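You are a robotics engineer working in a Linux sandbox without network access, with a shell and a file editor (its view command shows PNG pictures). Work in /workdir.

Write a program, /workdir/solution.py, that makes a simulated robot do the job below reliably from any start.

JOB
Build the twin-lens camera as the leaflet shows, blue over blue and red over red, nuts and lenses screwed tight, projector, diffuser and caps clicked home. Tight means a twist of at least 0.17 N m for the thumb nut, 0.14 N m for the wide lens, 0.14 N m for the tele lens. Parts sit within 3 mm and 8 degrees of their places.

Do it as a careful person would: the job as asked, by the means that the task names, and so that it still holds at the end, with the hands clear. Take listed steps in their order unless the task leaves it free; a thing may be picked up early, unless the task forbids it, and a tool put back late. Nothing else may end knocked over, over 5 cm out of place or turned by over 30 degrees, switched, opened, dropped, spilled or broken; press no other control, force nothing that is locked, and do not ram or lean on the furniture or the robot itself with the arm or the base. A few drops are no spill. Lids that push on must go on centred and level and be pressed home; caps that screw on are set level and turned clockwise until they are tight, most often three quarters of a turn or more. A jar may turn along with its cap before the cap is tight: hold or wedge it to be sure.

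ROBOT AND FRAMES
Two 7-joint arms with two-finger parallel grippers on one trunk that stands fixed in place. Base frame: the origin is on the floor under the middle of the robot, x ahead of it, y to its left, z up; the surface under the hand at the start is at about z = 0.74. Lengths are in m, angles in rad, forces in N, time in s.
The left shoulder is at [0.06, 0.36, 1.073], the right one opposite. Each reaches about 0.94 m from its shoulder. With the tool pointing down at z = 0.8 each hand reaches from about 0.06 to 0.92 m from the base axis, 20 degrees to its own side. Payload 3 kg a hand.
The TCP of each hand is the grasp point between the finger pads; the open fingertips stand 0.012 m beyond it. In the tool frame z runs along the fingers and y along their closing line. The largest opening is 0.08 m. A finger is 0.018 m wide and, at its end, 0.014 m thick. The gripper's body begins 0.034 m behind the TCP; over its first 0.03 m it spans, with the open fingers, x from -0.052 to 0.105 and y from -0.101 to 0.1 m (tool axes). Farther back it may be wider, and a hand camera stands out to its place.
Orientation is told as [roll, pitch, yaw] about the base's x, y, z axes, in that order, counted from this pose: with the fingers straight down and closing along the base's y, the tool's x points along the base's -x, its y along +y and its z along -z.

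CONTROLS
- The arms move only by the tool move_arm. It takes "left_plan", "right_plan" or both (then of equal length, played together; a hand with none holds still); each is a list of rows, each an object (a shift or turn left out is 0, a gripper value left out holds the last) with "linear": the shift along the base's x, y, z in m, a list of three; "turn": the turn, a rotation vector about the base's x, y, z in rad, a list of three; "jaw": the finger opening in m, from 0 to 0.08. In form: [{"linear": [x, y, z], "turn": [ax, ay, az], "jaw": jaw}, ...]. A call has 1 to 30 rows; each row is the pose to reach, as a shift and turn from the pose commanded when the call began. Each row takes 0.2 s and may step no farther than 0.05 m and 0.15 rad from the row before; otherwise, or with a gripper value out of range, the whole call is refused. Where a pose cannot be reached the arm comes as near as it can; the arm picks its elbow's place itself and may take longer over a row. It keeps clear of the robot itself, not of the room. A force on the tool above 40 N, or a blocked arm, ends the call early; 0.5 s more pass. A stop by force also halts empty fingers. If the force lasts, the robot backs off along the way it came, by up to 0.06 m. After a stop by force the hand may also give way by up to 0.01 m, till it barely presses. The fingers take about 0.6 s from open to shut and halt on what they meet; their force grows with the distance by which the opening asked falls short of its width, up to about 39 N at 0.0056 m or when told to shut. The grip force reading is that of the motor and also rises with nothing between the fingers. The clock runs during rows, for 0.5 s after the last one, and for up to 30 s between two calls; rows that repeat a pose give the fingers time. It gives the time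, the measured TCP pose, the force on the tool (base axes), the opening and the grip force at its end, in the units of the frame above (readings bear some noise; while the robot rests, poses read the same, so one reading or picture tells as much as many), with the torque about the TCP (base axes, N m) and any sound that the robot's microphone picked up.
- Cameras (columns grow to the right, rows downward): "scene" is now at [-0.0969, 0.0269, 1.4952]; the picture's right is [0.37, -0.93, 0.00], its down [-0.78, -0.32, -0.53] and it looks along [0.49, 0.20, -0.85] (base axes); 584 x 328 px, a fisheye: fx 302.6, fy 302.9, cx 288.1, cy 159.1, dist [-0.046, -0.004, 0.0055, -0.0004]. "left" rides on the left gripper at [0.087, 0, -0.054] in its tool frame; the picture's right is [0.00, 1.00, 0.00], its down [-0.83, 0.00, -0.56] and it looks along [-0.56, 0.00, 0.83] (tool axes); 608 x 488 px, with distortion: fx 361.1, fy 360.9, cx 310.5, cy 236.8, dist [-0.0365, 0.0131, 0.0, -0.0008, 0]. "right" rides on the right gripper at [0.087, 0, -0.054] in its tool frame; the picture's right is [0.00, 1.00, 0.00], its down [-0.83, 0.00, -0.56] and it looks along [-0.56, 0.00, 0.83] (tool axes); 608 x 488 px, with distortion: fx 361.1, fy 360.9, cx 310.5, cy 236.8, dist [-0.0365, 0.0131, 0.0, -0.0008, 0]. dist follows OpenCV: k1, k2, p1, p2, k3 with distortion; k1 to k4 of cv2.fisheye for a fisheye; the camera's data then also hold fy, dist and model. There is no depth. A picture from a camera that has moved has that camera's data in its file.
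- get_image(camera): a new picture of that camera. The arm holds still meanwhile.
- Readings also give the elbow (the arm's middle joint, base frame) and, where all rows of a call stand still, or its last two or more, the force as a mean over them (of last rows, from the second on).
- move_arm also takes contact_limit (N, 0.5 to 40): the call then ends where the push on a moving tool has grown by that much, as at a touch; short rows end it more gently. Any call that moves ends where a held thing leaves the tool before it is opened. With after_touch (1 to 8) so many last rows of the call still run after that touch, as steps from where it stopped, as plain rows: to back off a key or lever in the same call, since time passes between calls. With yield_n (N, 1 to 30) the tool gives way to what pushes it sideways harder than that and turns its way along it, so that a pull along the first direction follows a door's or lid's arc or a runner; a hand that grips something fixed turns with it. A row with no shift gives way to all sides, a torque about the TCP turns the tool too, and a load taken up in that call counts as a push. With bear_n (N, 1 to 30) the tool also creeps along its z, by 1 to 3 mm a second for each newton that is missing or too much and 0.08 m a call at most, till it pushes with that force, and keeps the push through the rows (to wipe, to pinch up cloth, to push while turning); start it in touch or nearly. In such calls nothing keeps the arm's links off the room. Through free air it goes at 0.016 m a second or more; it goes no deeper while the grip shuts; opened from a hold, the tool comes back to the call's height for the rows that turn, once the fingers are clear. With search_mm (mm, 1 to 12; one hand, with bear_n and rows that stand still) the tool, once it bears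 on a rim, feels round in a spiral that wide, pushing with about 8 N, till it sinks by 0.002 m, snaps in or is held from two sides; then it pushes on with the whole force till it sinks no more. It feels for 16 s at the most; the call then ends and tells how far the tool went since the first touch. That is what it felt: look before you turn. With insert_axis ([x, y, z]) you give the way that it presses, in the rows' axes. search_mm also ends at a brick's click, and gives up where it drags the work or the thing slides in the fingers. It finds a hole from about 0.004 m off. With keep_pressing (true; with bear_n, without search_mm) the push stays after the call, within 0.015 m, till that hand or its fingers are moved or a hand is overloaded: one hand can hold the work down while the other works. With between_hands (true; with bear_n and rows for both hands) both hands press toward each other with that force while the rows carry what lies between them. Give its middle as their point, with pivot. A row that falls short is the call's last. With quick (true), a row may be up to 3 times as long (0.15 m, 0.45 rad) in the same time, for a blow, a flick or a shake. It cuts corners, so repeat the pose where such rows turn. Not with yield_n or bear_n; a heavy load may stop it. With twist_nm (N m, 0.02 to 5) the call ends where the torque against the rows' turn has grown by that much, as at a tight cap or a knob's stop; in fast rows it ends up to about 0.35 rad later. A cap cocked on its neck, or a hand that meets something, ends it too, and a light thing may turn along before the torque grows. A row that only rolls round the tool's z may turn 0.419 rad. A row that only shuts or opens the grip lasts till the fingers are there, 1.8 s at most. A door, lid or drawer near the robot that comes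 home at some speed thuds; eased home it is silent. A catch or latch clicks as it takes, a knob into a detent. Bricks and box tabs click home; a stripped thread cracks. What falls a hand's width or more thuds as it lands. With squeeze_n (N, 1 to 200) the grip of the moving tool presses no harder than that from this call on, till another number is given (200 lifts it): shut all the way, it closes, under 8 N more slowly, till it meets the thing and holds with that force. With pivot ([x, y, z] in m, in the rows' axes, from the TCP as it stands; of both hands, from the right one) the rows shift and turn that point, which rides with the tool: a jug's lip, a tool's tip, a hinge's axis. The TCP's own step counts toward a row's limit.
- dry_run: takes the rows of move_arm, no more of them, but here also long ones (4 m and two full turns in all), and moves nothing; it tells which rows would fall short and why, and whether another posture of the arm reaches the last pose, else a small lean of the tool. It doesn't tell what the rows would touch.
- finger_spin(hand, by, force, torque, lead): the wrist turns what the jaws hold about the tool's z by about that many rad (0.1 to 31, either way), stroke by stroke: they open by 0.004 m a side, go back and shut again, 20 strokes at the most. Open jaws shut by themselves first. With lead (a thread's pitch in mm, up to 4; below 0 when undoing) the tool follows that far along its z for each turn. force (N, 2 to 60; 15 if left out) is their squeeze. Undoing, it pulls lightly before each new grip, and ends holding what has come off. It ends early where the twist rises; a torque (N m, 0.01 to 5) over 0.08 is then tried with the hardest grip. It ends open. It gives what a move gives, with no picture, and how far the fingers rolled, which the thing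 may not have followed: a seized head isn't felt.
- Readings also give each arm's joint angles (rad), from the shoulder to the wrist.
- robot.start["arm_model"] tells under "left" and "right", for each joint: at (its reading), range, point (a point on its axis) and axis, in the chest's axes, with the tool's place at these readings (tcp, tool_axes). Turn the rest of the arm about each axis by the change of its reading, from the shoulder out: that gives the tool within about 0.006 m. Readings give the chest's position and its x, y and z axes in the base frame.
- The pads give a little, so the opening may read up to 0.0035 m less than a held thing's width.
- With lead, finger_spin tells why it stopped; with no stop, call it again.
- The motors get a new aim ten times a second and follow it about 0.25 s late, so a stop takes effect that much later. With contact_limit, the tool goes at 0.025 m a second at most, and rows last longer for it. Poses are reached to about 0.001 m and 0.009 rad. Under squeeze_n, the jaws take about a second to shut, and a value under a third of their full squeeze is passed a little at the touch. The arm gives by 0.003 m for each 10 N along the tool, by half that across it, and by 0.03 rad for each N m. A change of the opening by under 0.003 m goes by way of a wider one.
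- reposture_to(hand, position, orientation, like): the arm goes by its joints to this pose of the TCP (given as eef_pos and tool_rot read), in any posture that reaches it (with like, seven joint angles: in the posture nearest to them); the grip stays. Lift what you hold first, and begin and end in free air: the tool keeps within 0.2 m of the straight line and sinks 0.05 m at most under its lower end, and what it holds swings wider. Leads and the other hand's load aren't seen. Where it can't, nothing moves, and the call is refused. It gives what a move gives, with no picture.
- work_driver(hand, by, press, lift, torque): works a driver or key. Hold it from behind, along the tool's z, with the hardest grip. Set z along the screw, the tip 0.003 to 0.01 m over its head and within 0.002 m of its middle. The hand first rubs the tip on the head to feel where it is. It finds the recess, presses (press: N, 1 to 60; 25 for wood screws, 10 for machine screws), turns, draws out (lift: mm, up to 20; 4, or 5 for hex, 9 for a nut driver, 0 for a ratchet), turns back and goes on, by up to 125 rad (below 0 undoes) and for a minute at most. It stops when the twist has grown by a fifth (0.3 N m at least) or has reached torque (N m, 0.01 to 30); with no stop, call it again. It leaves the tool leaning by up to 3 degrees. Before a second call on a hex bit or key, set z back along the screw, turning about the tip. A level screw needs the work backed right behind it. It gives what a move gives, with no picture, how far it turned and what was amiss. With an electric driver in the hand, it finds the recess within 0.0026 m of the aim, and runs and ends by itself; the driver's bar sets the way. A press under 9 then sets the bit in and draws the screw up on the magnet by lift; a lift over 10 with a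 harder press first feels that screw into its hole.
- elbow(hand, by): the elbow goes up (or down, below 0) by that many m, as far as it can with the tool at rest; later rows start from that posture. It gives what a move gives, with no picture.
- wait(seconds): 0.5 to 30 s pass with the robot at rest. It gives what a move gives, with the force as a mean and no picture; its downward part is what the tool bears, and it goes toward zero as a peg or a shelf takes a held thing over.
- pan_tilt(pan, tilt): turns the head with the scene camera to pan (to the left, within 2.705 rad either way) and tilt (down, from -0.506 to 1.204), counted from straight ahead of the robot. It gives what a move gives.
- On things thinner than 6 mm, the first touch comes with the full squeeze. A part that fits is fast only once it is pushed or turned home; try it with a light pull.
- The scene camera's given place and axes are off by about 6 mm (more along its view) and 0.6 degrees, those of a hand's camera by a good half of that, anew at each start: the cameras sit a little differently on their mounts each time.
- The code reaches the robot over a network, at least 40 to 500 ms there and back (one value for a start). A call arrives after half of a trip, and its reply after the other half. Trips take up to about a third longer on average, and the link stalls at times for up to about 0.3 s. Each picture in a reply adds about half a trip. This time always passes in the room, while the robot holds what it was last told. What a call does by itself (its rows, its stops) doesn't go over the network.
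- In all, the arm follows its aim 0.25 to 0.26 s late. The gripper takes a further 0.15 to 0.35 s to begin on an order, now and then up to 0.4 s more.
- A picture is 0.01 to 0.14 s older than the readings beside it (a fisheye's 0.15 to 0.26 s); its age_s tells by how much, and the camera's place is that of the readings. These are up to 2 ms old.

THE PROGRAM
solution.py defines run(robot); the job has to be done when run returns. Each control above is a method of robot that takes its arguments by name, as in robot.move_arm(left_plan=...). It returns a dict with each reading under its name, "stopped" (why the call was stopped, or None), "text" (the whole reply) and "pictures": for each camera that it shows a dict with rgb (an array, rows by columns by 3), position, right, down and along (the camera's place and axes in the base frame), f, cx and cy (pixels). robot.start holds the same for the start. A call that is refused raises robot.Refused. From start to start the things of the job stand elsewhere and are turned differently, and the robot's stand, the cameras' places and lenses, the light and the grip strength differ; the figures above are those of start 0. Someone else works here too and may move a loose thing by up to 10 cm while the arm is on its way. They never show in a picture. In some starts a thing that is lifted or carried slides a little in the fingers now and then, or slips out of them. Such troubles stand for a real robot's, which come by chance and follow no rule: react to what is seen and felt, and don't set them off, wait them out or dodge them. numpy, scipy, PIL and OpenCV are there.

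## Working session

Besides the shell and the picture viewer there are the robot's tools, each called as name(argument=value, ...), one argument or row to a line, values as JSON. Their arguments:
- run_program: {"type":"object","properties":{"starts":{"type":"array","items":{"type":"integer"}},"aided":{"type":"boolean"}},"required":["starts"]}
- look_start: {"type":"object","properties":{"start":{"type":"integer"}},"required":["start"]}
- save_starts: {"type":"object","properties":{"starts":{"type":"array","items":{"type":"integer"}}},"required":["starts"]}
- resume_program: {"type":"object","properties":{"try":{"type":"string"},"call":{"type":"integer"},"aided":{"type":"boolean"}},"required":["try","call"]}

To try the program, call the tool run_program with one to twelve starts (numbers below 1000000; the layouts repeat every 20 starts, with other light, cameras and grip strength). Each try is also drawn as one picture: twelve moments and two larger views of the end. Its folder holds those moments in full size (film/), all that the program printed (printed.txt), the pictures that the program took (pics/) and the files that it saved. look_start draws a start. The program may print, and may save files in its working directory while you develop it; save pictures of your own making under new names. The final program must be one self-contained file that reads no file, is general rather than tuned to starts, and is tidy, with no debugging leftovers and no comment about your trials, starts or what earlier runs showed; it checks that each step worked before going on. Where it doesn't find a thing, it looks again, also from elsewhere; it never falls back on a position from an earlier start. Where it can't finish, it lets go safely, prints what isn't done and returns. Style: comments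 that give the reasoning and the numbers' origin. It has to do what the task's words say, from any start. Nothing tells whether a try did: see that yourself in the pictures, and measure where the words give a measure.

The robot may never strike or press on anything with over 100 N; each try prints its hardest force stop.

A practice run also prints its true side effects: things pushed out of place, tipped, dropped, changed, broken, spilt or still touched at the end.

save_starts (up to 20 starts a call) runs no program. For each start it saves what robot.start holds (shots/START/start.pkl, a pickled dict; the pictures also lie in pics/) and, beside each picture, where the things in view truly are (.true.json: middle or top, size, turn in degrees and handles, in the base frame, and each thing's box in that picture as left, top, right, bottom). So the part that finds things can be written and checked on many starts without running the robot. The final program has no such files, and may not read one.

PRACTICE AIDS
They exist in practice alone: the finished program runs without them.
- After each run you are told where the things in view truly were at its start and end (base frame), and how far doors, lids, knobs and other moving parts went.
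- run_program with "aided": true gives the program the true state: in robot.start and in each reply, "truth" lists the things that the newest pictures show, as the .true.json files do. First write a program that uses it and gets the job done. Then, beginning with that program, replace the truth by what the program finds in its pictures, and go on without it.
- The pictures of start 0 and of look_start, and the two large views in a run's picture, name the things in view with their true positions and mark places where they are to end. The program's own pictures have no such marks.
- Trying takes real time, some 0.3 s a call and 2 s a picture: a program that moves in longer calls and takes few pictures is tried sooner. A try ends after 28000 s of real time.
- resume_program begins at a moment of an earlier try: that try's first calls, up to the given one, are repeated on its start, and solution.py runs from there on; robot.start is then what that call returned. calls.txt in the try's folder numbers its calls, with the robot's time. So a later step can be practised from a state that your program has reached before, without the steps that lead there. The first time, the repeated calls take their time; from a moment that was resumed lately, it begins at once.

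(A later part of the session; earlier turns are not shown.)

run_program(
  starts=[184,185,186,187,188,189,190],
  aided=true,
)

```text
start 184: the program ran to its end; ended at 2492 s after 1040 calls; force stops 0; side effects: none; picture: runs/053_start184/film.png
truly, at the start (base frame, m): camera base middle [0.545, 0.241, 0.771], turned -88.0 degrees; sensor board middle [0.378, 0.169, 0.747], turned 50.0 degrees; filter cell middle [0.692, 0.386, 0.747], turned -10.0 degrees; light baffle middle [0.401, 0.467, 0.751], turned 80.0 degrees; spacer middle [0.685, 0.119, 0.755], turned 92.0 degrees; sensor board middle [0.473, 0.673, 0.747], turned 81.0 degrees; filter cell middle [0.685, 0.25, 0.747], turned -127.0 degrees; light baffle middle [0.407, 0.347, 0.751], turned 36.0 degrees; spacer middle [0.531, -0.076, 0.755], turned 63.0 degrees; front plate middle [0.579, 0.527, 0.759], turned -101.0 degrees; thumb nut middle [0.577, 0.092, 0.747], turned 111.0 degrees; thumb nut middle [0.399, -0.068, 0.747], turned 46.0 degrees; dot projector middle [0.476, 0.12, 0.753], turned 3.0 degrees; diffuser middle [0.576, -0.212, 0.749], turned 8.0 degrees; wide lens middle [0.614, -0.287, 0.76], turned -166.0 degrees; lens cap middle [0.458, -0.02, 0.746], turned 0.0 degrees
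truly, at the end (base frame, m): camera base middle [0.541, 0.237, 0.771], turned -88.0 degrees; sensor board middle [0.54, 0.287, 0.769], turned 92.0 degrees; spacer middle [0.538, 0.335, 0.773], turned 43.0 degrees; light baffle middle [0.54, 0.287, 0.775], turned 10.0 degrees; spacer middle [0.545, 0.14, 0.773], turned 82.0 degrees; front plate middle [0.541, 0.237, 0.793], turned -88.0 degrees; thumb nut middle [0.539, 0.287, 0.797], turned -178.0 degrees; thumb nut middle [0.399, -0.068, 0.747], turned 46.0 degrees; diffuser middle [0.576, -0.212, 0.749], turned 8.0 degrees; wide lens middle [0.614, -0.287, 0.76], turned -166.0 degrees; lens cap middle [0.458, -0.02, 0.746], turned 0.0 degrees; tele lens middle [0.629, 0.082, 0.77], turned 30.0 degrees; lens cap middle [0.823, -0.078, 0.746], turned -128.0 degrees; plate rest middle [0.579, 0.527, 0.747], turned -101.0 degrees
[952 2221s] seek nut [572. 162.] 0.39 [552.8 181.3 806.4] 65 T[-13.8 105.7  -9.4]tilt84
[952 2221s] seek nut [572. 138.] 0.39 [552.8 181.3 806.4] 65 T[-13.8 105.7  -9.4]tilt84
[952 2221s] seek nut [568. 190.] 0.39 [552.6 195.3 805.8] 65 T[-13.6  91.7  -8.8]tilt84
[952 2221s] seek nut [568. 214.] 0.39 [552.6 195.3 805.8] 65 T[-13.6  91.7  -8.8]tilt84
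[962 2271s]   work [0.2 0.1 0. ] -0.0005 0.96 0.96 T[-0.   0.  -0.1]yaw-0
[962 2271s] seek nut [572. 134.] 0.25 [557.8 148.5 803.5] 73 T[-18.8 138.5  -6.5]tilt84
[962 2271s] seek nut [564. 330.] 0.28 [546.1 323.9 806.3] 42 T[ -7.1 -36.9  -9.3]tilt84
[962 2271s] seek nut [512. 230.] 0.3 [512.2 247.4 763.7] 89 T[26.8 39.6 33.3]tilt84
[972 2314s]   work [ 0.2 -0.   0. ] 0.0 0.93 0.96 T[-0.2  0.  -0.1]yaw-0
[972 2314s] seek nut [504. 326.] 0.69 [506.  325.3 768.1] 92 T[ 33.  -38.3  28.9]tilt84
[972 2314s]   shift left nut 92 [   0.    22.9 -178.8] 23.6 [24.6  0.8  0. ]
[976 2328s]   pick edges nut [0. 0. 0.] 0 T[ 33.  -38.3  28.9]tilt84
[987 2350s]   work [-0.  -0.3  0. ] 0.0004 0.83 0.8 T[-0.2  0.3 -0.1]yaw-0
[987 2350s] seek nut [568. 258.] 0.37 [572.4 260.3 757. ] 71 T[-33.4  26.7  40. ]tilt84
[987 2350s] seek nut [568. 234.] 0.45 [572.3 247.7 757.2] 74 T[-33.3  39.3  39.8]tilt84
[987 2350s] seek nut [568. 282.] 0.45 [572.3 247.7 757.2] 74 T[-33.3  39.3  39.8]tilt84
[987 2350s] seek nut [572. 210.] 0.45 [572.3 247.7 757.2] 74 T[-33.3  39.3  39.8]tilt84
[987 2350s] seek nut [564. 306.] 0.48 [545.7 288.8 807.8] 105 T[ -6.7  -1.8 -10.8]tilt84
[987 2350s] seek nut [516. 258.] 0.48 [545.7 288.8 807.8] 105 T[ -6.7  -1.8 -10.8]tilt84
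[987 2350s] seek nut [516. 210.] 0.48 [545.7 288.8 807.8] 105 T[ -6.7  -1.8 -10.8]tilt84
[987 2350s] seek nut [564. 334.] 0.48 [545.7 288.8 807.8] 105 T[ -6.7  -1.8 -10.8]tilt84
[997 2400s]   work [0.2 0.6 0. ] -0.0003 0.91 0.96 T[-0.4 -0.2 -0.1]yaw-0
[997 2400s] seek nut [572. 202.] 0.32 [553.2 196.3 812.1] 103 T[-14.2  90.7 -15.1]tilt84
[997 2400s] seek nut [572. 226.] 0.32 [553.2 196.3 812.1] 103 T[-14.2  90.7 -15.1]tilt84
[997 2400s] seek nut [572. 178.] 0.32 [553.2 196.3 812.1] 103 T[-14.2  90.7 -15.1]tilt84
[997 2400s] seek nut [572. 142.] 0.32 [553.2 196.3 812.1] 103 T[-14.2  90.7 -15.1]tilt84
[997 2400s] seek nut [572. 266.] 0.44 [552.2 285.1 811.1] 100 T[-13.2   1.9 -14.1]tilt84
[1019 2466s]   unwind left 0.43 -> -0.03 [ 0.6  0.   0.6 -2.   0.   0. ]
[1038 2491s]   unwind left -0.5 -> -0.028 [-0.5 -0.1  0.1  5.   0.   2. ]
[1040 2492s] TIME UP
[1040 2492s] real time 2701 cpu 1234

start 185: the program ran to its end; ended at 2112 s after 1126 calls; force stops 0; side effects: none; picture: runs/053_start185/film.png
truly, at the start (base frame, m): camera base middle [0.533, 0.24, 0.771], turned -172.0 degrees; sensor board middle [0.628, 0.372, 0.747], turned -64.0 degrees; filter cell middle [0.453, 0.48, 0.747], turned 35.0 degrees; light baffle middle [0.447, 0.381, 0.751], turned -33.0 degrees; spacer middle [0.573, 0.043, 0.755], turned -165.0 degrees; sensor board middle [0.592, 0.119, 0.747], turned -105.0 degrees; light baffle middle [0.54, 0.565, 0.751], turned -65.0 degrees; spacer middle [0.618, -0.173, 0.755], turned 72.0 degrees; front plate middle [0.64, 0.535, 0.759], turned -73.0 degrees; thumb nut middle [0.43, 0.053, 0.747], turned 6.0 degrees; thumb nut middle [0.484, -0.118, 0.747], turned -37.0 degrees; dot projector middle [0.631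, 0.042, 0.753], turned -142.0 degrees; diffuser middle [0.452, -0.166, 0.749], turned -22.0 degrees; wide lens middle [0.553, 0.37, 0.76], turned -84.0 degrees; lens cap middle [0.689, 0.033, 0.746], turned 5.0 degrees; tele lens middle [0.747, 0.205, 0.77], turned -122.0 degrees
truly, at the end (base frame, m): camera base middle [0.507, 0.241, 0.771], turned -176.0 degrees; sensor board middle [0.457, 0.237, 0.769], turned 4.0 degrees; light baffle middle [0.557, 0.243, 0.775], turned 23.0 degrees; spacer middle [0.604, 0.247, 0.773], turned -111.0 degrees; sensor board middle [0.557, 0.244, 0.769], turned 4.0 degrees; light baffle middle [0.458, 0.236, 0.775], turned -170.0 degrees; front plate middle [0.507, 0.24, 0.793], turned -176.0 degrees; thumb nut middle [0.604, 0.248, 0.801], turned 123.0 degrees; thumb nut middle [0.409, 0.234, 0.801], turned 98.0 degrees; dot projector middle [0.507, 0.241, 0.773], turned -123.0 degrees; diffuser middle [0.507, 0.24, 0.798], turned 24.0 degrees; wide lens middle [0.557, 0.244, 0.814], turned 24.0 degrees; lens cap middle [0.557, 0.244, 0.831], turned 28.0 degrees; tele lens middle [0.457, 0.237, 0.824], turned 21.0 degrees; lens cap middle [0.457, 0.237, 0.85], turned -139.0 degrees; plate rest middle [0.64, 0.535, 0.747], turned -73.0 degrees
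yaw0
[1044 1959s]   confirm tele [0.  0.6 0. ] 0.0 0.9 0.94 T[ 0.5 -0.9 -0.1] T[ 0.6 -0.3 -0.1]
[1044 1959s] == blue cap -50
[1048 1970s]   pick blue cap [0.2 0.6 0. ] 1.0 T[-0.2 -1.   0.1]
[1051 1973s]   pick blue cap [ 0.2 -0.4  0. ] 1.0 T[-0.4 -0.6  0.1]
[1060 1984s]   pick blue cap [0.8 0.  0. ] 1.0 T[-0.2  0.4  0.1]
[1060 1984s]   held [-0.5  0.2 14.7] 0.0448 T[-0.2  0.4  0.1]
[1065 1994s]   grip [-0. -0.  0.] [-0.   0.2 -0. ] 0.93 0.99 T[0.3 0.5 0. ] T[0.3 0.6 0.1]
[1065 1994s]   work [ 0.3 -0.3  0. ] 0.0011 0.64 0.92 T[-0.4  0.3 -0.1]yaw0
[1065 1994s]   host [ 0.2 -0.8  0. ] 0.0 0.83
[1066 1998s]   aim T[ 0.2 -0.3 -0.5] T[-0.4  0.3 -0.1]yaw0
[1067 2000s]   touch 8.4  T[ 0.1 -0.1  0.2]
[1068 2003s]   STOP stopped in row 2 (left hand): it sank and bears again, or is held from two sides; the commanded pose is now the measured one [557.6 243.6 840.9   0.    0.  -52.1]
[1068 2003s]   search 1.7  T[ 0.1 -0.2 -0.1]tilt4
[1070 2007s]   press 14 -0.1 heard: snap T[ 0.3 -0.3 -0.3]tilt2
[1074 2012s]   work [-0.4  0.5  0. ] -0.0002 0.71 0.88 T[ 0.  -0.2 -0.1]yaw0
[1074 2012s]   confirm blue cap [-0.3  0.5  0. ] 0.0 1.0 0.99 T[-0.2 -0.2  0.6] T[-0.6  0.4  0.6]
[1074 2012s] == red cap 50
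[1074 2012s]   shift right red cap 0 [ 0.  -8.6 90. ] 36.6 [-8.6  0.   1. ]
[1078 2026s]   pick red cap [-0.4 -0.8  0. ] 0.94 T[-0.1  0.3  0.1]
[1081 2029s]   pick red cap [-0.2  0.4  0. ] 0.93 T[ 0.1 -0.2  0.1]
[1092 2044s]   pick red cap [-1.2  3.7  0. ] 0.44 T[ 0.3 -3.8  1.1]
[1092 2044s]   held [-1.3  0.3 16.1] 0.036 T[ 0.3 -3.8  1.1]
[1093 2046s]   set down right red cap [512.1 106.2 755.8] [ 0.  -9.2 91.1] 0.0 True
[1102 2068s]   pick red cap [ 0.1 -4.3  0. ] 0.98 T[-0.4  0.3  0.1]
[1105 2071s]   pick red cap [-0.1  0.   0. ] 0.98 T[-0.3  0.2  0.1]
[1112 2080s]   pick red cap [-0.   0.3  0. ] 0.96 T[-0.2 -0.1  0.1]
[1112 2080s]   held [-0.5  0.2 15. ] 0.0366 T[-0.2 -0.1  0.1]
[1117 2092s]   grip [ 0.3 -0.  -0.2] [ 0.  -0.3  0. ] 0.93 0.99 T[-0.1 -0.   0.4] T[ 0.1 -0.3  0.2]
[1117 2092s]   work [ 0.5 -0.2  0. ] 0.0 0.74 0.88 T[-0.5 -0.  -0.1]yaw0
[1117 2092s]   host [ 0.5 -1.1  0. ] 0.0 0.89
[1118 2096s]   aim T[0.1 0.3 0.8] T[-0.5 -0.  -0.1]yaw0
[1119 2098s]   touch 1.0  T[-0.4 -0.2  0.7]
[1121 2102s]   press 14 -0.1 heard: snap T[-0.6 -0.2 -0.3]
[1125 2107s]   work [-0.4  0.1  0. ] 0.0004 0.81 0.83 T[-0.1 -0.1 -0.1]yaw0
[1125 2107s]   confirm red cap [-0.9  1.   0. ] 0.0 0.97 0.99 T[-0.1 -0.9 -0.4] T[-1.   0.1 -0.4]
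The camera is built.
[1126 2112s] real time 1904 cpu 230

start 186: the program ran to its end; ended at 2368 s after 1354 calls; force stops 0; side effects: none; picture: runs/053_start186/film.png
truly, at the start (base frame, m): camera base middle [0.602, 0.13, 0.771], turned -95.0 degrees; sensor board middle [0.435, 0.285, 0.747], turned -72.0 degrees; filter cell middle [0.489, 0.502, 0.747], turned 70.0 degrees; light baffle middle [0.367, 0.285, 0.751], turned 87.0 degrees; sensor board middle [0.721, 0.071, 0.747], turned -14.0 degrees; filter cell middle [0.526, 0.237, 0.747], turned 99.0 degrees; light baffle middle [0.5, 0.318, 0.751], turned 44.0 degrees; spacer middle [0.482, 0.116, 0.755], turned 91.0 degrees; front plate middle [0.579, 0.409, 0.759], turned -87.0 degrees; thumb nut middle [0.408, 0.006, 0.747], turned 159.0 degrees; thumb nut middle [0.593, -0.081, 0.747], turned 155.0 degrees; dot projector middle [0.401, 0.177, 0.753], turned -2.0 degrees; wide lens middle [0.734, -0.222, 0.76], turned 150.0 degrees; lens cap middle [0.581, -0.175, 0.746], turned -57.0 degrees; tele lens middle [0.469, -0.256, 0.77], turned 144.0 degrees; lens cap middle [0.693, -0.147, 0.746], turned -118.0 degrees
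truly, at the end (base frame, m): camera base middle [0.594, 0.126, 0.771], turned -99.0 degrees; spacer middle [0.579, 0.03, 0.773], turned 162.0 degrees; front plate middle [0.594, 0.125, 0.793], turned -100.0 degrees; thumb nut middle [0.579, 0.029, 0.801], turned -54.0 degrees; diffuser middle [0.594, 0.125, 0.798], turned -127.0 degrees; wide lens middle [0.603, 0.175, 0.814], turned -36.0 degrees; lens cap middle [0.603, 0.175, 0.831], turned -36.0 degrees; tele lens middle [0.586, 0.076, 0.824], turned 117.0 degrees; lens cap middle [0.586, 0.076, 0.851], turned -62.0 degrees; plate rest middle [0.579, 0.409, 0.747], turned -87.0 degrees
04.1]
[1250 2193s]   stroke 24.9 False 0.07 [ -0.5  -0.6 103.9]
[1262 2209s]   tighten 0.003 0.213 [0.16, 0.14, 0.19, 0.24, 0.22] 
[1262 2209s]   stroke 25.2 False 0.22 [ -0.3  -0.1 103.8]
[1266 2214s]   work [-0.6 -0.3  0. ] -0.0109 0.7 0.88 T[-0.3  0.3 -0.1]yaw1
[1266 2214s]   confirm tele [0.5 0.1 0. ] 0.0 0.74 0.94 T[-0.  -0.4 -0.1] T[ 0.4 -0.3 -0.1]
[1266 2214s] == blue cap -50
[1270 2225s]   pick blue cap [0.1 0.9 0. ] 1.0 T[-0.  -0.5  0.1]
[1273 2228s]   pick blue cap [0.1 0.  0. ] 1.0 T[-0.1 -0.5  0.1]
[1284 2242s]   pick blue cap [-0. -0.  0.] 1.0 T[-0.  -0.5  0.1]
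[1284 2242s]   held [ 0.2  0.1 14.2] 0.0454 T[-0.  -0.5  0.1]
[1291 2255s]   grip [-0.1  0.   0.1] [ 0.  -0.6 -0. ] 0.91 0.99 T[ 0.3 -0.2  0.3] T[ 0.3 -0.2  0.4]
[1291 2255s]   work [0.2 0.2 0. ] 0.0019 0.65 0.9 T[-0.5  0.1 -0.1]yaw0
[1291 2255s]   host [ 0.3 -0.5  0. ] 0.0 0.43
[1295 2262s]   aim T[0.  0.  0.7] T[-0.5  0.1 -0.1]yaw0
[1296 2265s]   touch 0.8  T[ 0.5 -0.1  0.8]
[1298 2268s]   press 14 -0.2 heard: snap T[ 0.6 -0.1 -0.2]
[1302 2273s]   work [-0.1  0.1  0. ] -0.0008 0.65 0.94 T[-0.3 -0.  -0.1]yaw1
[1302 2273s]   confirm blue cap [-0.1 -0.8  0. ] 0.0 0.99 0.99 T[ 0.4 -0.2  0.6] T[ 0.4 -1.   0.6]
[1302 2273s] == red cap 50
[1302 2273s]   shift right red cap 0 [ 0.  0. 30.] 36.6 [0. 0. 1.]
[1306 2285s]   pick red cap [0.1 0.5 0. ] 0.98 T[0.2 0.5 0.1]
[1309 2289s]   pick red cap [-0.1  0.4  0. ] 0.98 T[0.3 0.1 0.1]
[1317 2300s]   pick red cap [0.4 0.6 0. ] 0.98 T[-0.1 -0.5  0.1]
[1317 2300s]   held [-0.1  0.4 14.6] 0.0368 T[-0.1 -0.5  0.1]
[1318 2302s]   set down right red cap [632.  -90.1 754.7] [ 0.   0.  70.3] 0.01 True
[1327 2322s]   pick red cap [0.1 0.2 0. ] 0.99 T[-0.7  0.1  0.1]
[1330 2326s]   pick red cap [-0.1 -0.   0. ] 0.99 T[-0.6  0.1  0.1]
[1340 2338s]   pick red cap [ 0.4 -0.5  0. ] 0.99 T[0.  0.6 0.1]
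[1340 2338s]   held [-0.4  0.1 14.5] 0.0368 T[0.  0.6 0.1]
[1345 2348s]   grip [ 0.3  0.  -0.2] [-0.  -0.6 -0. ] 0.91 0.97 T[0.2 0.2 0.5] T[ 0.3 -0.1  0.3]
[1345 2348s]   work [ 0.1 -0.5  0. ] -0.0001 0.71 0.98 T[-0.4  0.5 -0.1]yaw1
[1345 2348s]   host [ 0.1 -0.7  0. ] 0.0 0.88
[1346 2351s]   aim T[ 0.4  0.1 -0. ] T[-0.4  0.5 -0.1]yaw1
[1347 2354s]   touch 0.9  T[-0.1  0.3  0.7]
[1349 2357s]   press 14 -0.5 heard: snap T[-0.1  0.1  0.1]
[1353 2362s]   work [-0.2 -0.   0. ] -0.0012 0.78 0.97 T[-0.2  0.5 -0.1]yaw1
[1353 2362s]   confirm red cap [-0.2  1.1  0. ] 0.0 0.94 0.99 T[ 0.2 -0.6  0.6] T[-0.1  0.5  0.6]
The camera is built.
[1354 2368s] real time 2253 cpu 200

start 187: the program ran to its end; ended at 2112 s after 1183 calls; force stops 0; side effects: none; picture: runs/053_start187/film.png
truly, at the start (base frame, m): camera base middle [0.562, 0.229, 0.771], turned 1.0 degrees; sensor board middle [0.403, 0.056, 0.747], turned -107.0 degrees; filter cell middle [0.408, 0.616, 0.747], turned 142.0 degrees; light baffle middle [0.461, 0.353, 0.751], turned 10.0 degrees; sensor board middle [0.613, 0.111, 0.747], turned -55.0 degrees; filter cell middle [0.425, 0.431, 0.747], turned 159.0 degrees; light baffle middle [0.384, 0.36, 0.751], turned -130.0 degrees; spacer middle [0.536, 0.423, 0.755], turned -26.0 degrees; front plate middle [0.619, 0.467, 0.759], turned -85.0 degrees; thumb nut middle [0.512, 0.102, 0.747], turned -104.0 degrees; thumb nut middle [0.325, -0.163, 0.747], turned 128.0 degrees; dot projector middle [0.653, -0.197, 0.753], turned 65.0 degrees; diffuser middle [0.336, 0.002, 0.749], turned 178.0 degrees; wide lens middle [0.424, -0.076, 0.76], turned -161.0 degrees; lens cap middle [0.389, 0.18, 0.746], turned 138.0 degrees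; tele lens middle [0.424, -0.217, 0.77], turned -46.0 degrees
truly, at the end (base frame, m): camera base middle [0.542, 0.226, 0.771], turned -5.0 degrees; sensor board middle [0.492, 0.231, 0.769], turned -5.0 degrees; light baffle middle [0.493, 0.23, 0.775], turned 54.0 degrees; spacer middle [0.639, 0.218, 0.773], turned -125.0 degrees; sensor board middle [0.591, 0.222, 0.769], turned -5.0 degrees; light baffle middle [0.591, 0.222, 0.775], turned -80.0 degrees; spacer middle [0.444, 0.234, 0.773], turned -27.0 degrees; front plate middle [0.542, 0.225, 0.793], turned -5.0 degrees; thumb nut middle [0.444, 0.235, 0.801], turned 116.0 degrees; thumb nut middle [0.64, 0.218, 0.801], turned -126.0 degrees; dot projector middle [0.542, 0.226, 0.773], turned 136.0 degrees; diffuser middle [0.542, 0.225, 0.798], turned -140.0 degrees; wide lens middle [0.493, 0.23, 0.814], turned 20.0 degrees; lens cap middle [0.493, 0.23, 0.831], turned -89.0 degrees; tele lens middle [0.592, 0.221, 0.824], turned 169.0 degrees; lens cap middle [0.592, 0.221, 0.851], turned 70.0 degrees
e 0.01 [ -0.3   0.3 105.8]
[1089 1959s]   stroke 10.3 True -0.03 [  0.2  -0.8 105.8]
[1096 1972s]   stroke 15.5 True -0.05 [ -0.9   0.5 104.8]
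[1101 1984s]   stroke 20.7 True -0.01 [ -0.3   0.  105.1]
[1109 1998s]   stroke 25.0 False -0.02 [  0.6   0.  104.3]
[1122 2014s]   tighten 0.003 0.247 [0.13, 0.15, 0.16, 0.18, 0.23, 0.22, 0.3] 
[1122 2014s]   stroke 25.3 False 0.3 [ -0.    0.2 103.9]
[1126 2018s]   work [-0.6  0.6  0. ] 0.01 0.45 0.8 T[ 0.1  0.1 -0.1]yaw-0
[1126 2018s]   confirm tele [ 0.4 -0.6  0. ] 0.0 0.86 0.93 T[-0.4 -0.5 -0.1] T[ 0.  -1.1 -0.1]
[1126 2018s] == blue cap -50
[1131 2032s]   pick blue cap [ 0.2 -0.2  0. ] 0.99 T[-0.2  0.2  0.1]
[1134 2034s]   pick blue cap [-0.   0.1  0. ] 0.99 T[-0.1  0.2  0.1]
[1143 2044s]   pick blue cap [0.4 0.1 0. ] 0.97 T[-0.5  0.   0.1]
[1143 2044s]   held [ 0.7  0.2 14. ] 0.0457 T[-0.5  0.   0.1]
[1148 2054s]   grip [-0.5 -0.   0.4] [-0.  -0.4 -0. ] 0.93 1.0 T[ 0.2 -0.4 -0.2] T[-0.1 -0.   0.3]
[1148 2054s]   work [0.4 0.  0. ] -0.005 0.65 0.79 T[-0.3  0.1 -0.1]yaw-0
[1148 2054s]   host [ 0.1 -0.8  0. ] 0.0 0.88
[1150 2059s]   aim T[ 0.3 -0.4  0.1] T[-0.3  0.1 -0.1]yaw-0
[1151 2061s]   touch 6.2  T[ 0.3 -0.4  0.4]tilt9
[1152 2064s]   STOP stopped in row 2 (left hand): it sank and bears again, or is held from two sides; the commanded pose is now the measured one [492.8 229.  838.2   0.    0.1 -55.8]
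[1152 2064s]   search -0.3 heard: snap T[0.6 0.4 1. ]tilt1
[1156 2068s]   work [-0.1  0.   0. ] 0.0002 0.72 0.82 T[-0.2  0.  -0.1]yaw-0
[1156 2068s]   confirm blue cap [-0.4  0.5  0. ] 0.0 1.0 1.0 T[ 0.6 -0.2  0.6] T[0.3 0.3 0.6]
[1156 2068s] == red cap 50
[1160 2075s]   pick red cap [-0.   0.3  0. ] 0.99 T[0.6 0.  0.1]
[1163 2078s]   pick red cap [-0.1  0.1  0. ] 0.99 T[ 0.6 -0.1  0.1]
[1168 2084s]   pick red cap [ 0.8 -0.2  0. ] 0.99 T[-0.2  0.1  0.1]
[1168 2084s]   held [-0.6  0.1 15.4] 0.0366 T[-0.2  0.1  0.1]
[1173 2094s]   grip [ 0.  0. -0.] [ 0.  -0.4  0. ] 1.0 0.99 T[0.2 0.1 0.6] T[0.2 0.  0.6]
[1173 2094s]   work [0.1 0.1 0. ] 0.0011 0.7 0.85 T[-0.4 -0.  -0.1]yaw-0
[1173 2094s]   host [-0.1 -0.6  0. ] 0.0 0.96
[1175 2098s]   aim T[0.2 0.1 0.9]tilt1 T[-0.4 -0.  -0.1]yaw-0
[1176 2100s]   touch 0.9  T[ 0.5 -0.6  0.8]tilt1
[1178 2104s]   press 14 -0.3 heard: snap T[-0.2 -0.3 -0.1]
[1182 2108s]   work [ 0.2 -0.1  0. ] 0.0008 0.75 0.85 T[-0.6  0.1 -0.1]yaw-0
[1182 2108s]   confirm red cap [-0.6  0.7  0. ] 0.0 0.96 1.0 T[-0.2 -0.5  0.6] T[-0.9  0.2  0.6]
The camera is built.
[1183 2112s] real time 1928 cpu 246

start 188: the program ran to its end; ended at 1885 s after 1260 calls; force stops 0; side effects: none; picture: runs/053_start188/film.png
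truly, at the start (base frame, m): camera base middle [0.545, 0.045, 0.771], turned -97.0 degrees; sensor board middle [0.406, 0.291, 0.747], turned 108.0 degrees; light baffle middle [0.755, 0.434, 0.751], turned 60.0 degrees; sensor board middle [0.496, 0.206, 0.747], turned 22.0 degrees; filter cell middle [0.524, 0.339, 0.747], turned 165.0 degrees; light baffle middle [0.652, 0.177, 0.751], turned -148.0 degrees; spacer middle [0.717, -0.328, 0.755], turned 2.0 degrees; front plate middle [0.621, 0.377, 0.759], turned -83.0 degrees; thumb nut middle [0.764, -0.277, 0.747], turned -167.0 degrees; thumb nut middle [0.69, 0.075, 0.747], turned 100.0 degrees; dot projector middle [0.631, -0.025, 0.753], turned 76.0 degrees; diffuser middle [0.413, -0.25, 0.749], turned -3.0 degrees; wide lens middle [0.668, -0.184, 0.76], turned 78.0 degrees; lens cap middle [0.524, -0.329, 0.746], turned 67.0 degrees; tele lens middle [0.372, 0.018, 0.77], turned -121.0 degrees; lens cap middle [0.574, -0.128, 0.746], turned -4.0 degrees
truly, at the end (base frame, m): camera base middle [0.535, 0.041, 0.771], turned -97.0 degrees; sensor board middle [0.529, -0.008, 0.769], turned 83.0 degrees; sensor board middle [0.542, 0.09, 0.769], turned 83.0 degrees; spacer middle [0.523, -0.056, 0.773], turned 37.0 degrees; front plate middle [0.535, 0.041, 0.793], turned -97.0 degrees; thumb nut middle [0.523, -0.056, 0.801], turned -78.0 degrees; diffuser middle [0.535, 0.041, 0.798], turned 82.0 degrees; wide lens middle [0.541, 0.09, 0.814], turned -95.0 degrees; lens cap middle [0.541, 0.09, 0.831], turned 105.0 degrees; tele lens middle [0.529, -0.009, 0.824], turned 26.0 degrees; lens cap middle [0.529, -0.009, 0.851], turned 17.0 degrees; plate rest middle [0.621, 0.377, 0.747], turned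 -83.0 degrees
] -0.0076 0.81 0.89 T[-0.   0.1 -0.1]yaw-0
[1178 1757s]   confirm tele [ 0.4 -0.4  0. ] 0.0 0.75 0.92 T[ 0.1 -0.3 -0.1] T[ 0.6 -0.7 -0.1]
[1178 1757s] == blue cap -50
[1178 1757s]   shift right blue cap 0 [ 0.   0.  52.5] 45.6 [0. 0. 1.]
[1182 1769s]   pick blue cap [ 0.1 -0.6  0. ] 0.99 T[ 0.5 -0.2  0.1]
[1185 1772s]   pick blue cap [0.3 0.6 0. ] 0.99 T[ 0.2 -0.8  0.1]
[1192 1779s]   pick blue cap [0.1 0.2 0. ] 0.99 T[ 0.1 -1.   0.1]
[1192 1779s]   held [-0.5  0.3 14.3] 0.0456 T[ 0.1 -1.   0.1]
[1193 1781s]   set down right blue cap [ 479.8 -194.6  754.4] [ 0.  -0.6 66.6] 0.0 True
[1202 1802s]   pick blue cap [-0.4 -0.3  0. ] 1.0 T[0.1 0.  0.1]
[1205 1804s]   pick blue cap [-0.2 -0.2  0. ] 1.0 T[0.4 0.2 0.1]
[1217 1816s]   pick blue cap [-0.5  0.1  0. ] 1.0 T[-0.1  0.2  0.1]
[1217 1816s]   held [ 0.2 -0.2 14.3] 0.0454 T[-0.1  0.2  0.1]
[1223 1827s]   grip [-0.   0.  -0.1] [ 0.  -0.6  0. ] 0.83 0.99 T[ 0.  -0.3  0.6] T[ 0.  -0.3  0.6]
[1223 1827s]   work [-0.3  0.3  0. ] -0.0006 0.82 0.97 T[ 0.3 -0.2 -0.1]yaw-0
[1223 1827s]   host [-0.  -0.9  0. ] 0.0 0.75
[1224 1831s]   aim T[-0.4 -0.2  0.3] T[ 0.3 -0.2 -0.1]yaw-0
[1225 1834s]   touch 1.1  T[-0.1  0.2  0.5]
[1227 1837s]   press 14 -0.4 heard: snap T[ 0.3 -0.4  0. ]
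[1231 1841s]   work [ 0.3 -0.   0. ] -0.001 0.85 0.95 T[-0.1 -0.2 -0.1]yaw0
[1231 1841s]   confirm blue cap [-0.3  0.5  0. ] 0.0 0.95 1.0 T[ 0.5 -1.   0.6] T[ 0.2 -0.5  0.6]
[1231 1841s] == red cap 50
[1235 1848s]   pick red cap [0.7 0.2 0. ] 0.99 T[ 0.5 -0.1  0.1]
[1238 1850s]   pick red cap [0.  0.1 0. ] 0.99 T[ 0.5 -0.2  0.1]
[1246 1859s]   pick red cap [-0.6 -0.   0. ] 0.98 T[ 0.1 -0.1  0.1]
[1246 1859s]   held [-0.1 -0.2 14.3] 0.0366 T[ 0.1 -0.1  0.1]
[1251 1867s]   grip [-0.  0.  0.] [ 0.  -0.6  0. ] 0.92 0.99 T[-0.3 -0.6 -0.5] T[-0.3 -0.6 -0.4]
[1251 1867s]   work [-0.  -0.3  0. ] 0.001 0.88 0.97 T[-0.1  0.1 -0.1]yaw-0
[1251 1867s]   host [ 0.1 -0.6  0. ] 0.0 0.95
[1253 1871s]   aim T[-0.3 -0.7  0.4] T[-0.1  0.1 -0.1]yaw-0
[1254 1873s]   touch 7.4  T[-0.3 -0.7  0.3]tilt2
[1255 1876s]   STOP stopped in row 2 (left hand): it sank and bears again, or is held from two sides; the commanded pose is now the measured one [528.6  -8.6 858.6   0.   -0.1 -77.2]
[1255 1876s]   search -0.2 heard: snap T[ 0.4 -0.3  0.8]tilt1
[1259 1880s]   work [-0.4 -0.2  0. ] -0.0003 0.96 0.98 T[ 0.3  0.3 -0.1]yaw-0
[1259 1880s]   confirm red cap [-0.4  1.2  0. ] 0.0 0.99 0.99 T[ 0.8 -0.6  0.6] T[0.4 0.6 0.6]
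The camera is built.
[1260 1885s] real time 1803 cpu 174

start 189: the program ran to its end; ended at 2329 s after 1288 calls; force stops 0; side effects: none; picture: runs/053_start189/film.png
truly, at the start (base frame, m): camera base middle [0.492, -0.064, 0.771], turned -75.0 degrees; sensor board middle [0.391, 0.121, 0.747], turned -148.0 degrees; filter cell middle [0.736, 0.277, 0.747], turned 78.0 degrees; light baffle middle [0.4, 0.463, 0.751], turned 140.0 degrees; spacer middle [0.558, 0.196, 0.755], turned -59.0 degrees; sensor board middle [0.488, 0.34, 0.747], turned 173.0 degrees; light baffle middle [0.394, 0.253, 0.751], turned 25.0 degrees; spacer middle [0.524, -0.223, 0.755], turned -169.0 degrees; front plate middle [0.609, 0.361, 0.759], turned -83.0 degrees; thumb nut middle [0.462, -0.332, 0.747], turned 174.0 degrees; thumb nut middle [0.653, -0.192, 0.747], turned 2.0 degrees; dot projector middle [0.679, -0.027, 0.753], turned -96.0 degrees; diffuser middle [0.442, -0.247, 0.749], turned -58.0 degrees; wide lens middle [0.55, 0.114, 0.76], turned -13.0 degrees; lens cap middle [0.583, -0.254, 0.746], turned -87.0 degrees; tele lens middle [0.348, -0.351, 0.77], turned 97.0 degrees
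truly, at the end (base frame, m): camera base middle [0.49, -0.055, 0.771], turned -76.0 degrees; sensor board middle [0.478, -0.006, 0.769], turned -76.0 degrees; filter cell middle [0.503, -0.103, 0.778], turned 39.0 degrees; light baffle middle [0.503, -0.104, 0.775], turned 108.0 degrees; sensor board middle [0.502, -0.103, 0.769], turned 104.0 degrees; filter cell middle [0.478, -0.006, 0.778], turned -80.0 degrees; light baffle middle [0.478, -0.006, 0.775], turned 16.0 degrees; spacer middle [0.514, -0.149, 0.773], turned -162.0 degrees; front plate middle [0.49, -0.054, 0.793], turned -76.0 degrees; thumb nut middle [0.462, -0.332, 0.747], turned 174.0 degrees; thumb nut middle [0.465, 0.087, 0.747], turned -34.0 degrees; dot projector middle [0.49, -0.055, 0.773], turned -178.0 degrees; diffuser middle [0.442, -0.247, 0.749], turned -58.0 degrees; wide lens middle [0.552, 0.157, 0.76], turned -12.0 degrees; lens cap middle [0.583, -0.254, 0.746], turned -87.0 degrees; tele lens middle [0.348, -0.351, 0.77], turned 97.0 degrees
]
[1163 2066s]   pick edges nut [0.1 0.1 0. ] 0.88 T[-0.1 -0.2 -0.5]tilt180
[1166 2068s]   pick edges nut [0. 0. 0.] 0 T[-0.1 -0.2 -0.5]tilt180
[1179 2094s]   work [0.  0.1 0. ] 0.0 0.79 0.95 T[-0.1 -0.2 -0.1]yaw0
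[1179 2094s] seek nut [456.  70.] 0.92 [457.  68. 747.] 180 T[-0. -0. -0.]tilt180
[1179 2094s]   shift right nut 180 [  0.   17.2 105. ] 23.6 [-30.9 136.3   0. ]
[1184 2118s]   pick edges nut [-0.2  0.4  0. ] 0.86 T[ 0.2 -0.4 -0. ]tilt180
[1187 2120s]   pick edges nut [0. 0. 0.] 0 T[ 0.2 -0.4 -0. ]tilt180
[1197 2141s]   unwind left 0.35 -> 0.354 [ 0.1  0.1 -0.1  0.  -2.   5. ]
[1198 2143s]   unwind left 0.35 -> 0.354 [0.  0.  0.1 0.  0.  0. ]
[1200 2144s]   work [ 0.  -0.1  0. ] -0.0002 0.79 0.95 T[-0.1 -0.  -0.1]yaw0
[1200 2144s] seek nut [456.  70.] 0.93 [457.   68.  747.4] 180 T[-0.  -0.  -0.4]tilt180
[1200 2144s]   shift right nut 180 [  0.   22.9 105. ] 23.6 [-30.9 117.7   0. ]
[1206 2168s]   pick edges nut [-0.1  0.3  0. ] 0.83 T[ 0.  -0.4 -0.4]tilt180
[1209 2170s]   pick edges nut [0. 0. 0.] 0 T[ 0.  -0.4 -0.4]tilt180
[1213 2179s]   unwind left 0.4 -> -0.049 [ 0.3 -0.1  0.1 -2.   5.  -2. ]
[1222 2194s]   work [ 0.1 -0.   0. ] 0.0001 0.8 0.95 T[-0.2 -0.  -0.1]yaw0
[1222 2194s] seek nut [456.  70.] 0.92 [457.1  68.  747.6] 180 T[-0.1 -0.  -0.6]tilt180
[1222 2194s]   shift left nut 180 [  0.  -22.9 -75. ] 23.6 [51.6 50.5  0. ]
[1226 2214s]   pick edges nut [-0.   0.4  0. ] 0.82 T[-0.1 -0.4 -0.6]tilt180
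[1229 2216s]   pick edges nut [-0.1  0.4  0. ] 0.47 T[ 0.  -0.8 -0.6]tilt180
[1239 2225s]   held [-2.4  0.   2.8] 0.0231 T[ 0.  -0.8 -0.6]tilt180
[1240 2226s]   set down left nut [386.1 173.5 762.3] [   0.    51.6 -142.5] 0.5 False
[1248 2246s]   unwind left 0.72 -> 0.136 [-0.1  0.1 -0.2 -3.   4.  -4. ]
[1258 2261s] seek nut [376. 170.] 0.93 [374.7 168.5 747. ] 0 T[ 0.3 -0.5 -0. ]
[1261 2275s]   pick nut [ 0.1 -0.3  0. ] 0.99 T[ 0.2 -0.2 -0. ]
[1264 2277s]   pick nut [ 0.2 -0.1  0. ] 0.98 T[ 0. -0. -0.]
[1272 2284s]   pick nut [ 0.2 -0.1  0. ] 0.99 T[-0.2  0.  -0. ]
[1272 2284s]   held [ 0.2  0.1 17.6] 0.023 T[-0.2  0.  -0. ]
[1275 2292s] INJECTED at row 16 of 21
[1275 2292s]   STOP injected slip [461.   46.3 842.7  -0.1   0.   49.9]
nut: the nut left the fingers
Stopped: the nut left the fingers. Not done: nut, nut, diffuser, wide, tele, blue cap, red cap.
[1287 2315s]   work [-0.4  0.6  0. ] 0.0001 0.8 0.95 T[ 0.2 -0.6 -0.1]yaw0
[1287 2315s] seek nut [464.  90.] 0.91 [465.1  87.5 746.5] 0 T[-0.1 -0.5  0.5]
[1288 2329s] real time 2024 cpu 527

start 190: the program ran to its end; ended at 2342 s after 1363 calls; force stops 0; side effects: none; picture: runs/053_start190/film.png
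truly, at the start (base frame, m): camera base middle [0.665, 0.17, 0.771], turned -90.0 degrees; sensor board middle [0.769, 0.268, 0.747], turned 89.0 degrees; filter cell middle [0.756, 0.168, 0.747], turned -123.0 degrees; light baffle middle [0.55, 0.167, 0.751], turned 67.0 degrees; spacer middle [0.81, 0.2, 0.755], turned 54.0 degrees; sensor board middle [0.506, 0.529, 0.747], turned -60.0 degrees; filter cell middle [0.569, 0.296, 0.747], turned 3.0 degrees; light baffle middle [0.792, 0.507, 0.751], turned 50.0 degrees; spacer middle [0.671, -0.011, 0.755], turned -55.0 degrees; front plate middle [0.679, 0.425, 0.759], turned -76.0 degrees; thumb nut middle [0.771, -0.06, 0.747], turned -39.0 degrees; thumb nut middle [0.77, 0.089, 0.747], turned 127.0 degrees; dot projector middle [0.599, 0.021, 0.753], turned 8.0 degrees; diffuser middle [0.794, -0.192, 0.749], turned 24.0 degrees; wide lens middle [0.535, -0.128, 0.76], turned 95.0 degrees; lens cap middle [0.483, 0.173, 0.746], turned -8.0 degrees
truly, at the end (base frame, m): camera base middle [0.661, 0.167, 0.771], turned -91.0 degrees; spacer middle [0.659, 0.069, 0.773], turned -68.0 degrees; front plate middle [0.661, 0.166, 0.793], turned -91.0 degrees; thumb nut middle [0.66, 0.069, 0.801], turned -94.0 degrees; diffuser middle [0.661, 0.166, 0.798], turned 8.0 degrees; wide lens middle [0.661, 0.216, 0.814], turned 25.0 degrees; lens cap middle [0.661, 0.216, 0.831], turned 1.0 degrees; tele lens middle [0.66, 0.116, 0.824], turned -9.0 degrees; lens cap middle [0.66, 0.116, 0.851], turned -52.0 degrees; plate rest middle [0.679, 0.425, 0.747], turned -76.0 degrees
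 0.93 T[ 0.5  0.3 -0.1]yaw-0
[1257 2156s]   host [-0.  -0.2  0. ] -0.0008 0.92
[1258 2160s]   aim T[-0.3 -1.1 -0.6] T[ 0.5  0.3 -0.1]yaw-0
[1259 2162s]   touch -1.2  T[-0.7 -0.4 -0.2]
[1260 2166s]   stroke 5.1 True -0.02 [ -0.3  -0.6 104.9]
[1265 2178s]   stroke 10.3 True 0.02 [ -0.6  -0.5 105.4]
[1270 2189s]   stroke 15.5 True -0.04 [ -1.1  -0.5 105.5]
[1278 2204s]   stroke 20.7 True 0.01 [ -1.7  -0.6 104.3]
[1286 2219s]   stroke 25.1 False -0.02 [ -0.7  -1.  104. ]
[1300 2237s]   tighten -0.033 0.23 [0.12, 0.22, 0.21, 0.25] 
[1300 2237s]   stroke 25.2 False 0.22 [ -0.8  -1.3 103.2]
[1304 2242s]   work [-0.6 -0.6  0. ] -0.0078 0.81 0.92 T[ 0.   0.9 -0.1]yaw-0
[1304 2242s]   confirm tele [0.5 0.5 0. ] 0.0 0.82 0.95 T[ 0.  -0.7 -0.1] T[ 0.5 -0.2 -0.1]
[1304 2242s] == blue cap -50
[1308 2252s]   pick blue cap [0.3 1.5 0. ] 1.0 T[0.5 0.  0.1]
[1311 2255s]   pick blue cap [0.2 0.  0. ] 1.0 T[ 0.4 -0.   0.1]
[1319 2265s]   pick blue cap [ 0.1 -0.3  0. ] 1.0 T[0.3 0.3 0.1]
[1319 2265s]   held [-0.6  0.2 15.1] 0.0456 T[0.3 0.3 0.1]
[1324 2275s]   grip [ 0.   0.  -0.1] [ 0.  -0.6 -0. ] 0.95 0.99 T[ 0.2 -0.  -0. ] T[ 0.2 -0.1 -0.2]
[1324 2275s]   work [-0.  -0.1  0. ] 0.0009 0.73 0.98 T[ 0.1  1.  -0.1]yaw-0
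[1324 2275s]   host [ 0.4 -0.9  0. ] 0.0 0.77
[1325 2278s]   aim T[-0.2  0.2  0.8] T[ 0.1  1.  -0.1]yaw-0
[1326 2281s]   touch 1.1  T[0.2 0.2 0.5]
[1328 2284s]   press 14 -0.9 heard: snap T[-0.3  0.1  0.5]
[1332 2289s]   work [-0.1 -0.1  0. ] 0.0001 0.74 0.96 T[ 0.1  1.1 -0.1]yaw-0
[1332 2289s]   confirm blue cap [-0.4  0.5  0. ] 0.0 0.99 1.0 T[-0.1 -0.4  0.6] T[-0.5  0.1  0.6]
[1332 2289s] == red cap 50
[1336 2298s]   pick red cap [0.5 1.8 0. ] 0.99 T[ 0.3 -0.6  0.1]
[1339 2302s]   pick red cap [ 0.1 -0.1  0. ] 0.98 T[ 0.1 -0.5  0.1]
[1349 2314s]   pick red cap [ 0.8 -0.   0. ] 0.91 T[0.3 0.5 0.1]
[1349 2314s]   held [-0.6  0.3 15. ] 0.0365 T[0.3 0.5 0.1]
[1354 2323s]   grip [ 0.1 -0.  -0.2] [-0.  -0.9 -0. ] 0.96 0.99 T[-0.4  0.   0.6] T[-0.4 -0.2  0.4]
[1354 2323s]   work [ 0.4 -0.2  0. ] -0.0016 0.85 0.97 T[-0.3  1.3 -0.1]yaw0
[1354 2323s]   host [ 0.2 -0.8  0. ] 0.0 0.93
[1355 2326s]   aim T[-0.2  0.6  0.2] T[-0.3  1.3 -0.1]yaw0
[1356 2328s]   touch 1.0  T[-0.2  0.6  0.6]
[1358 2332s]   press 14 -0.9 heard: snap T[-0.1  0.2  0.5]
[1362 2337s]   work [-0.4  0.1  0. ] 0.0014 0.93 0.97 T[ 0.1  1.3 -0.1]yaw-0
[1362 2337s]   confirm red cap [-0.4  0.9  0. ] 0.0 0.99 0.99 T[ 0.2 -0.4  0.6] T[-0.2  0.5  0.6]
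The camera is built.
[1363 2342s] real time 2243 cpu 239
```

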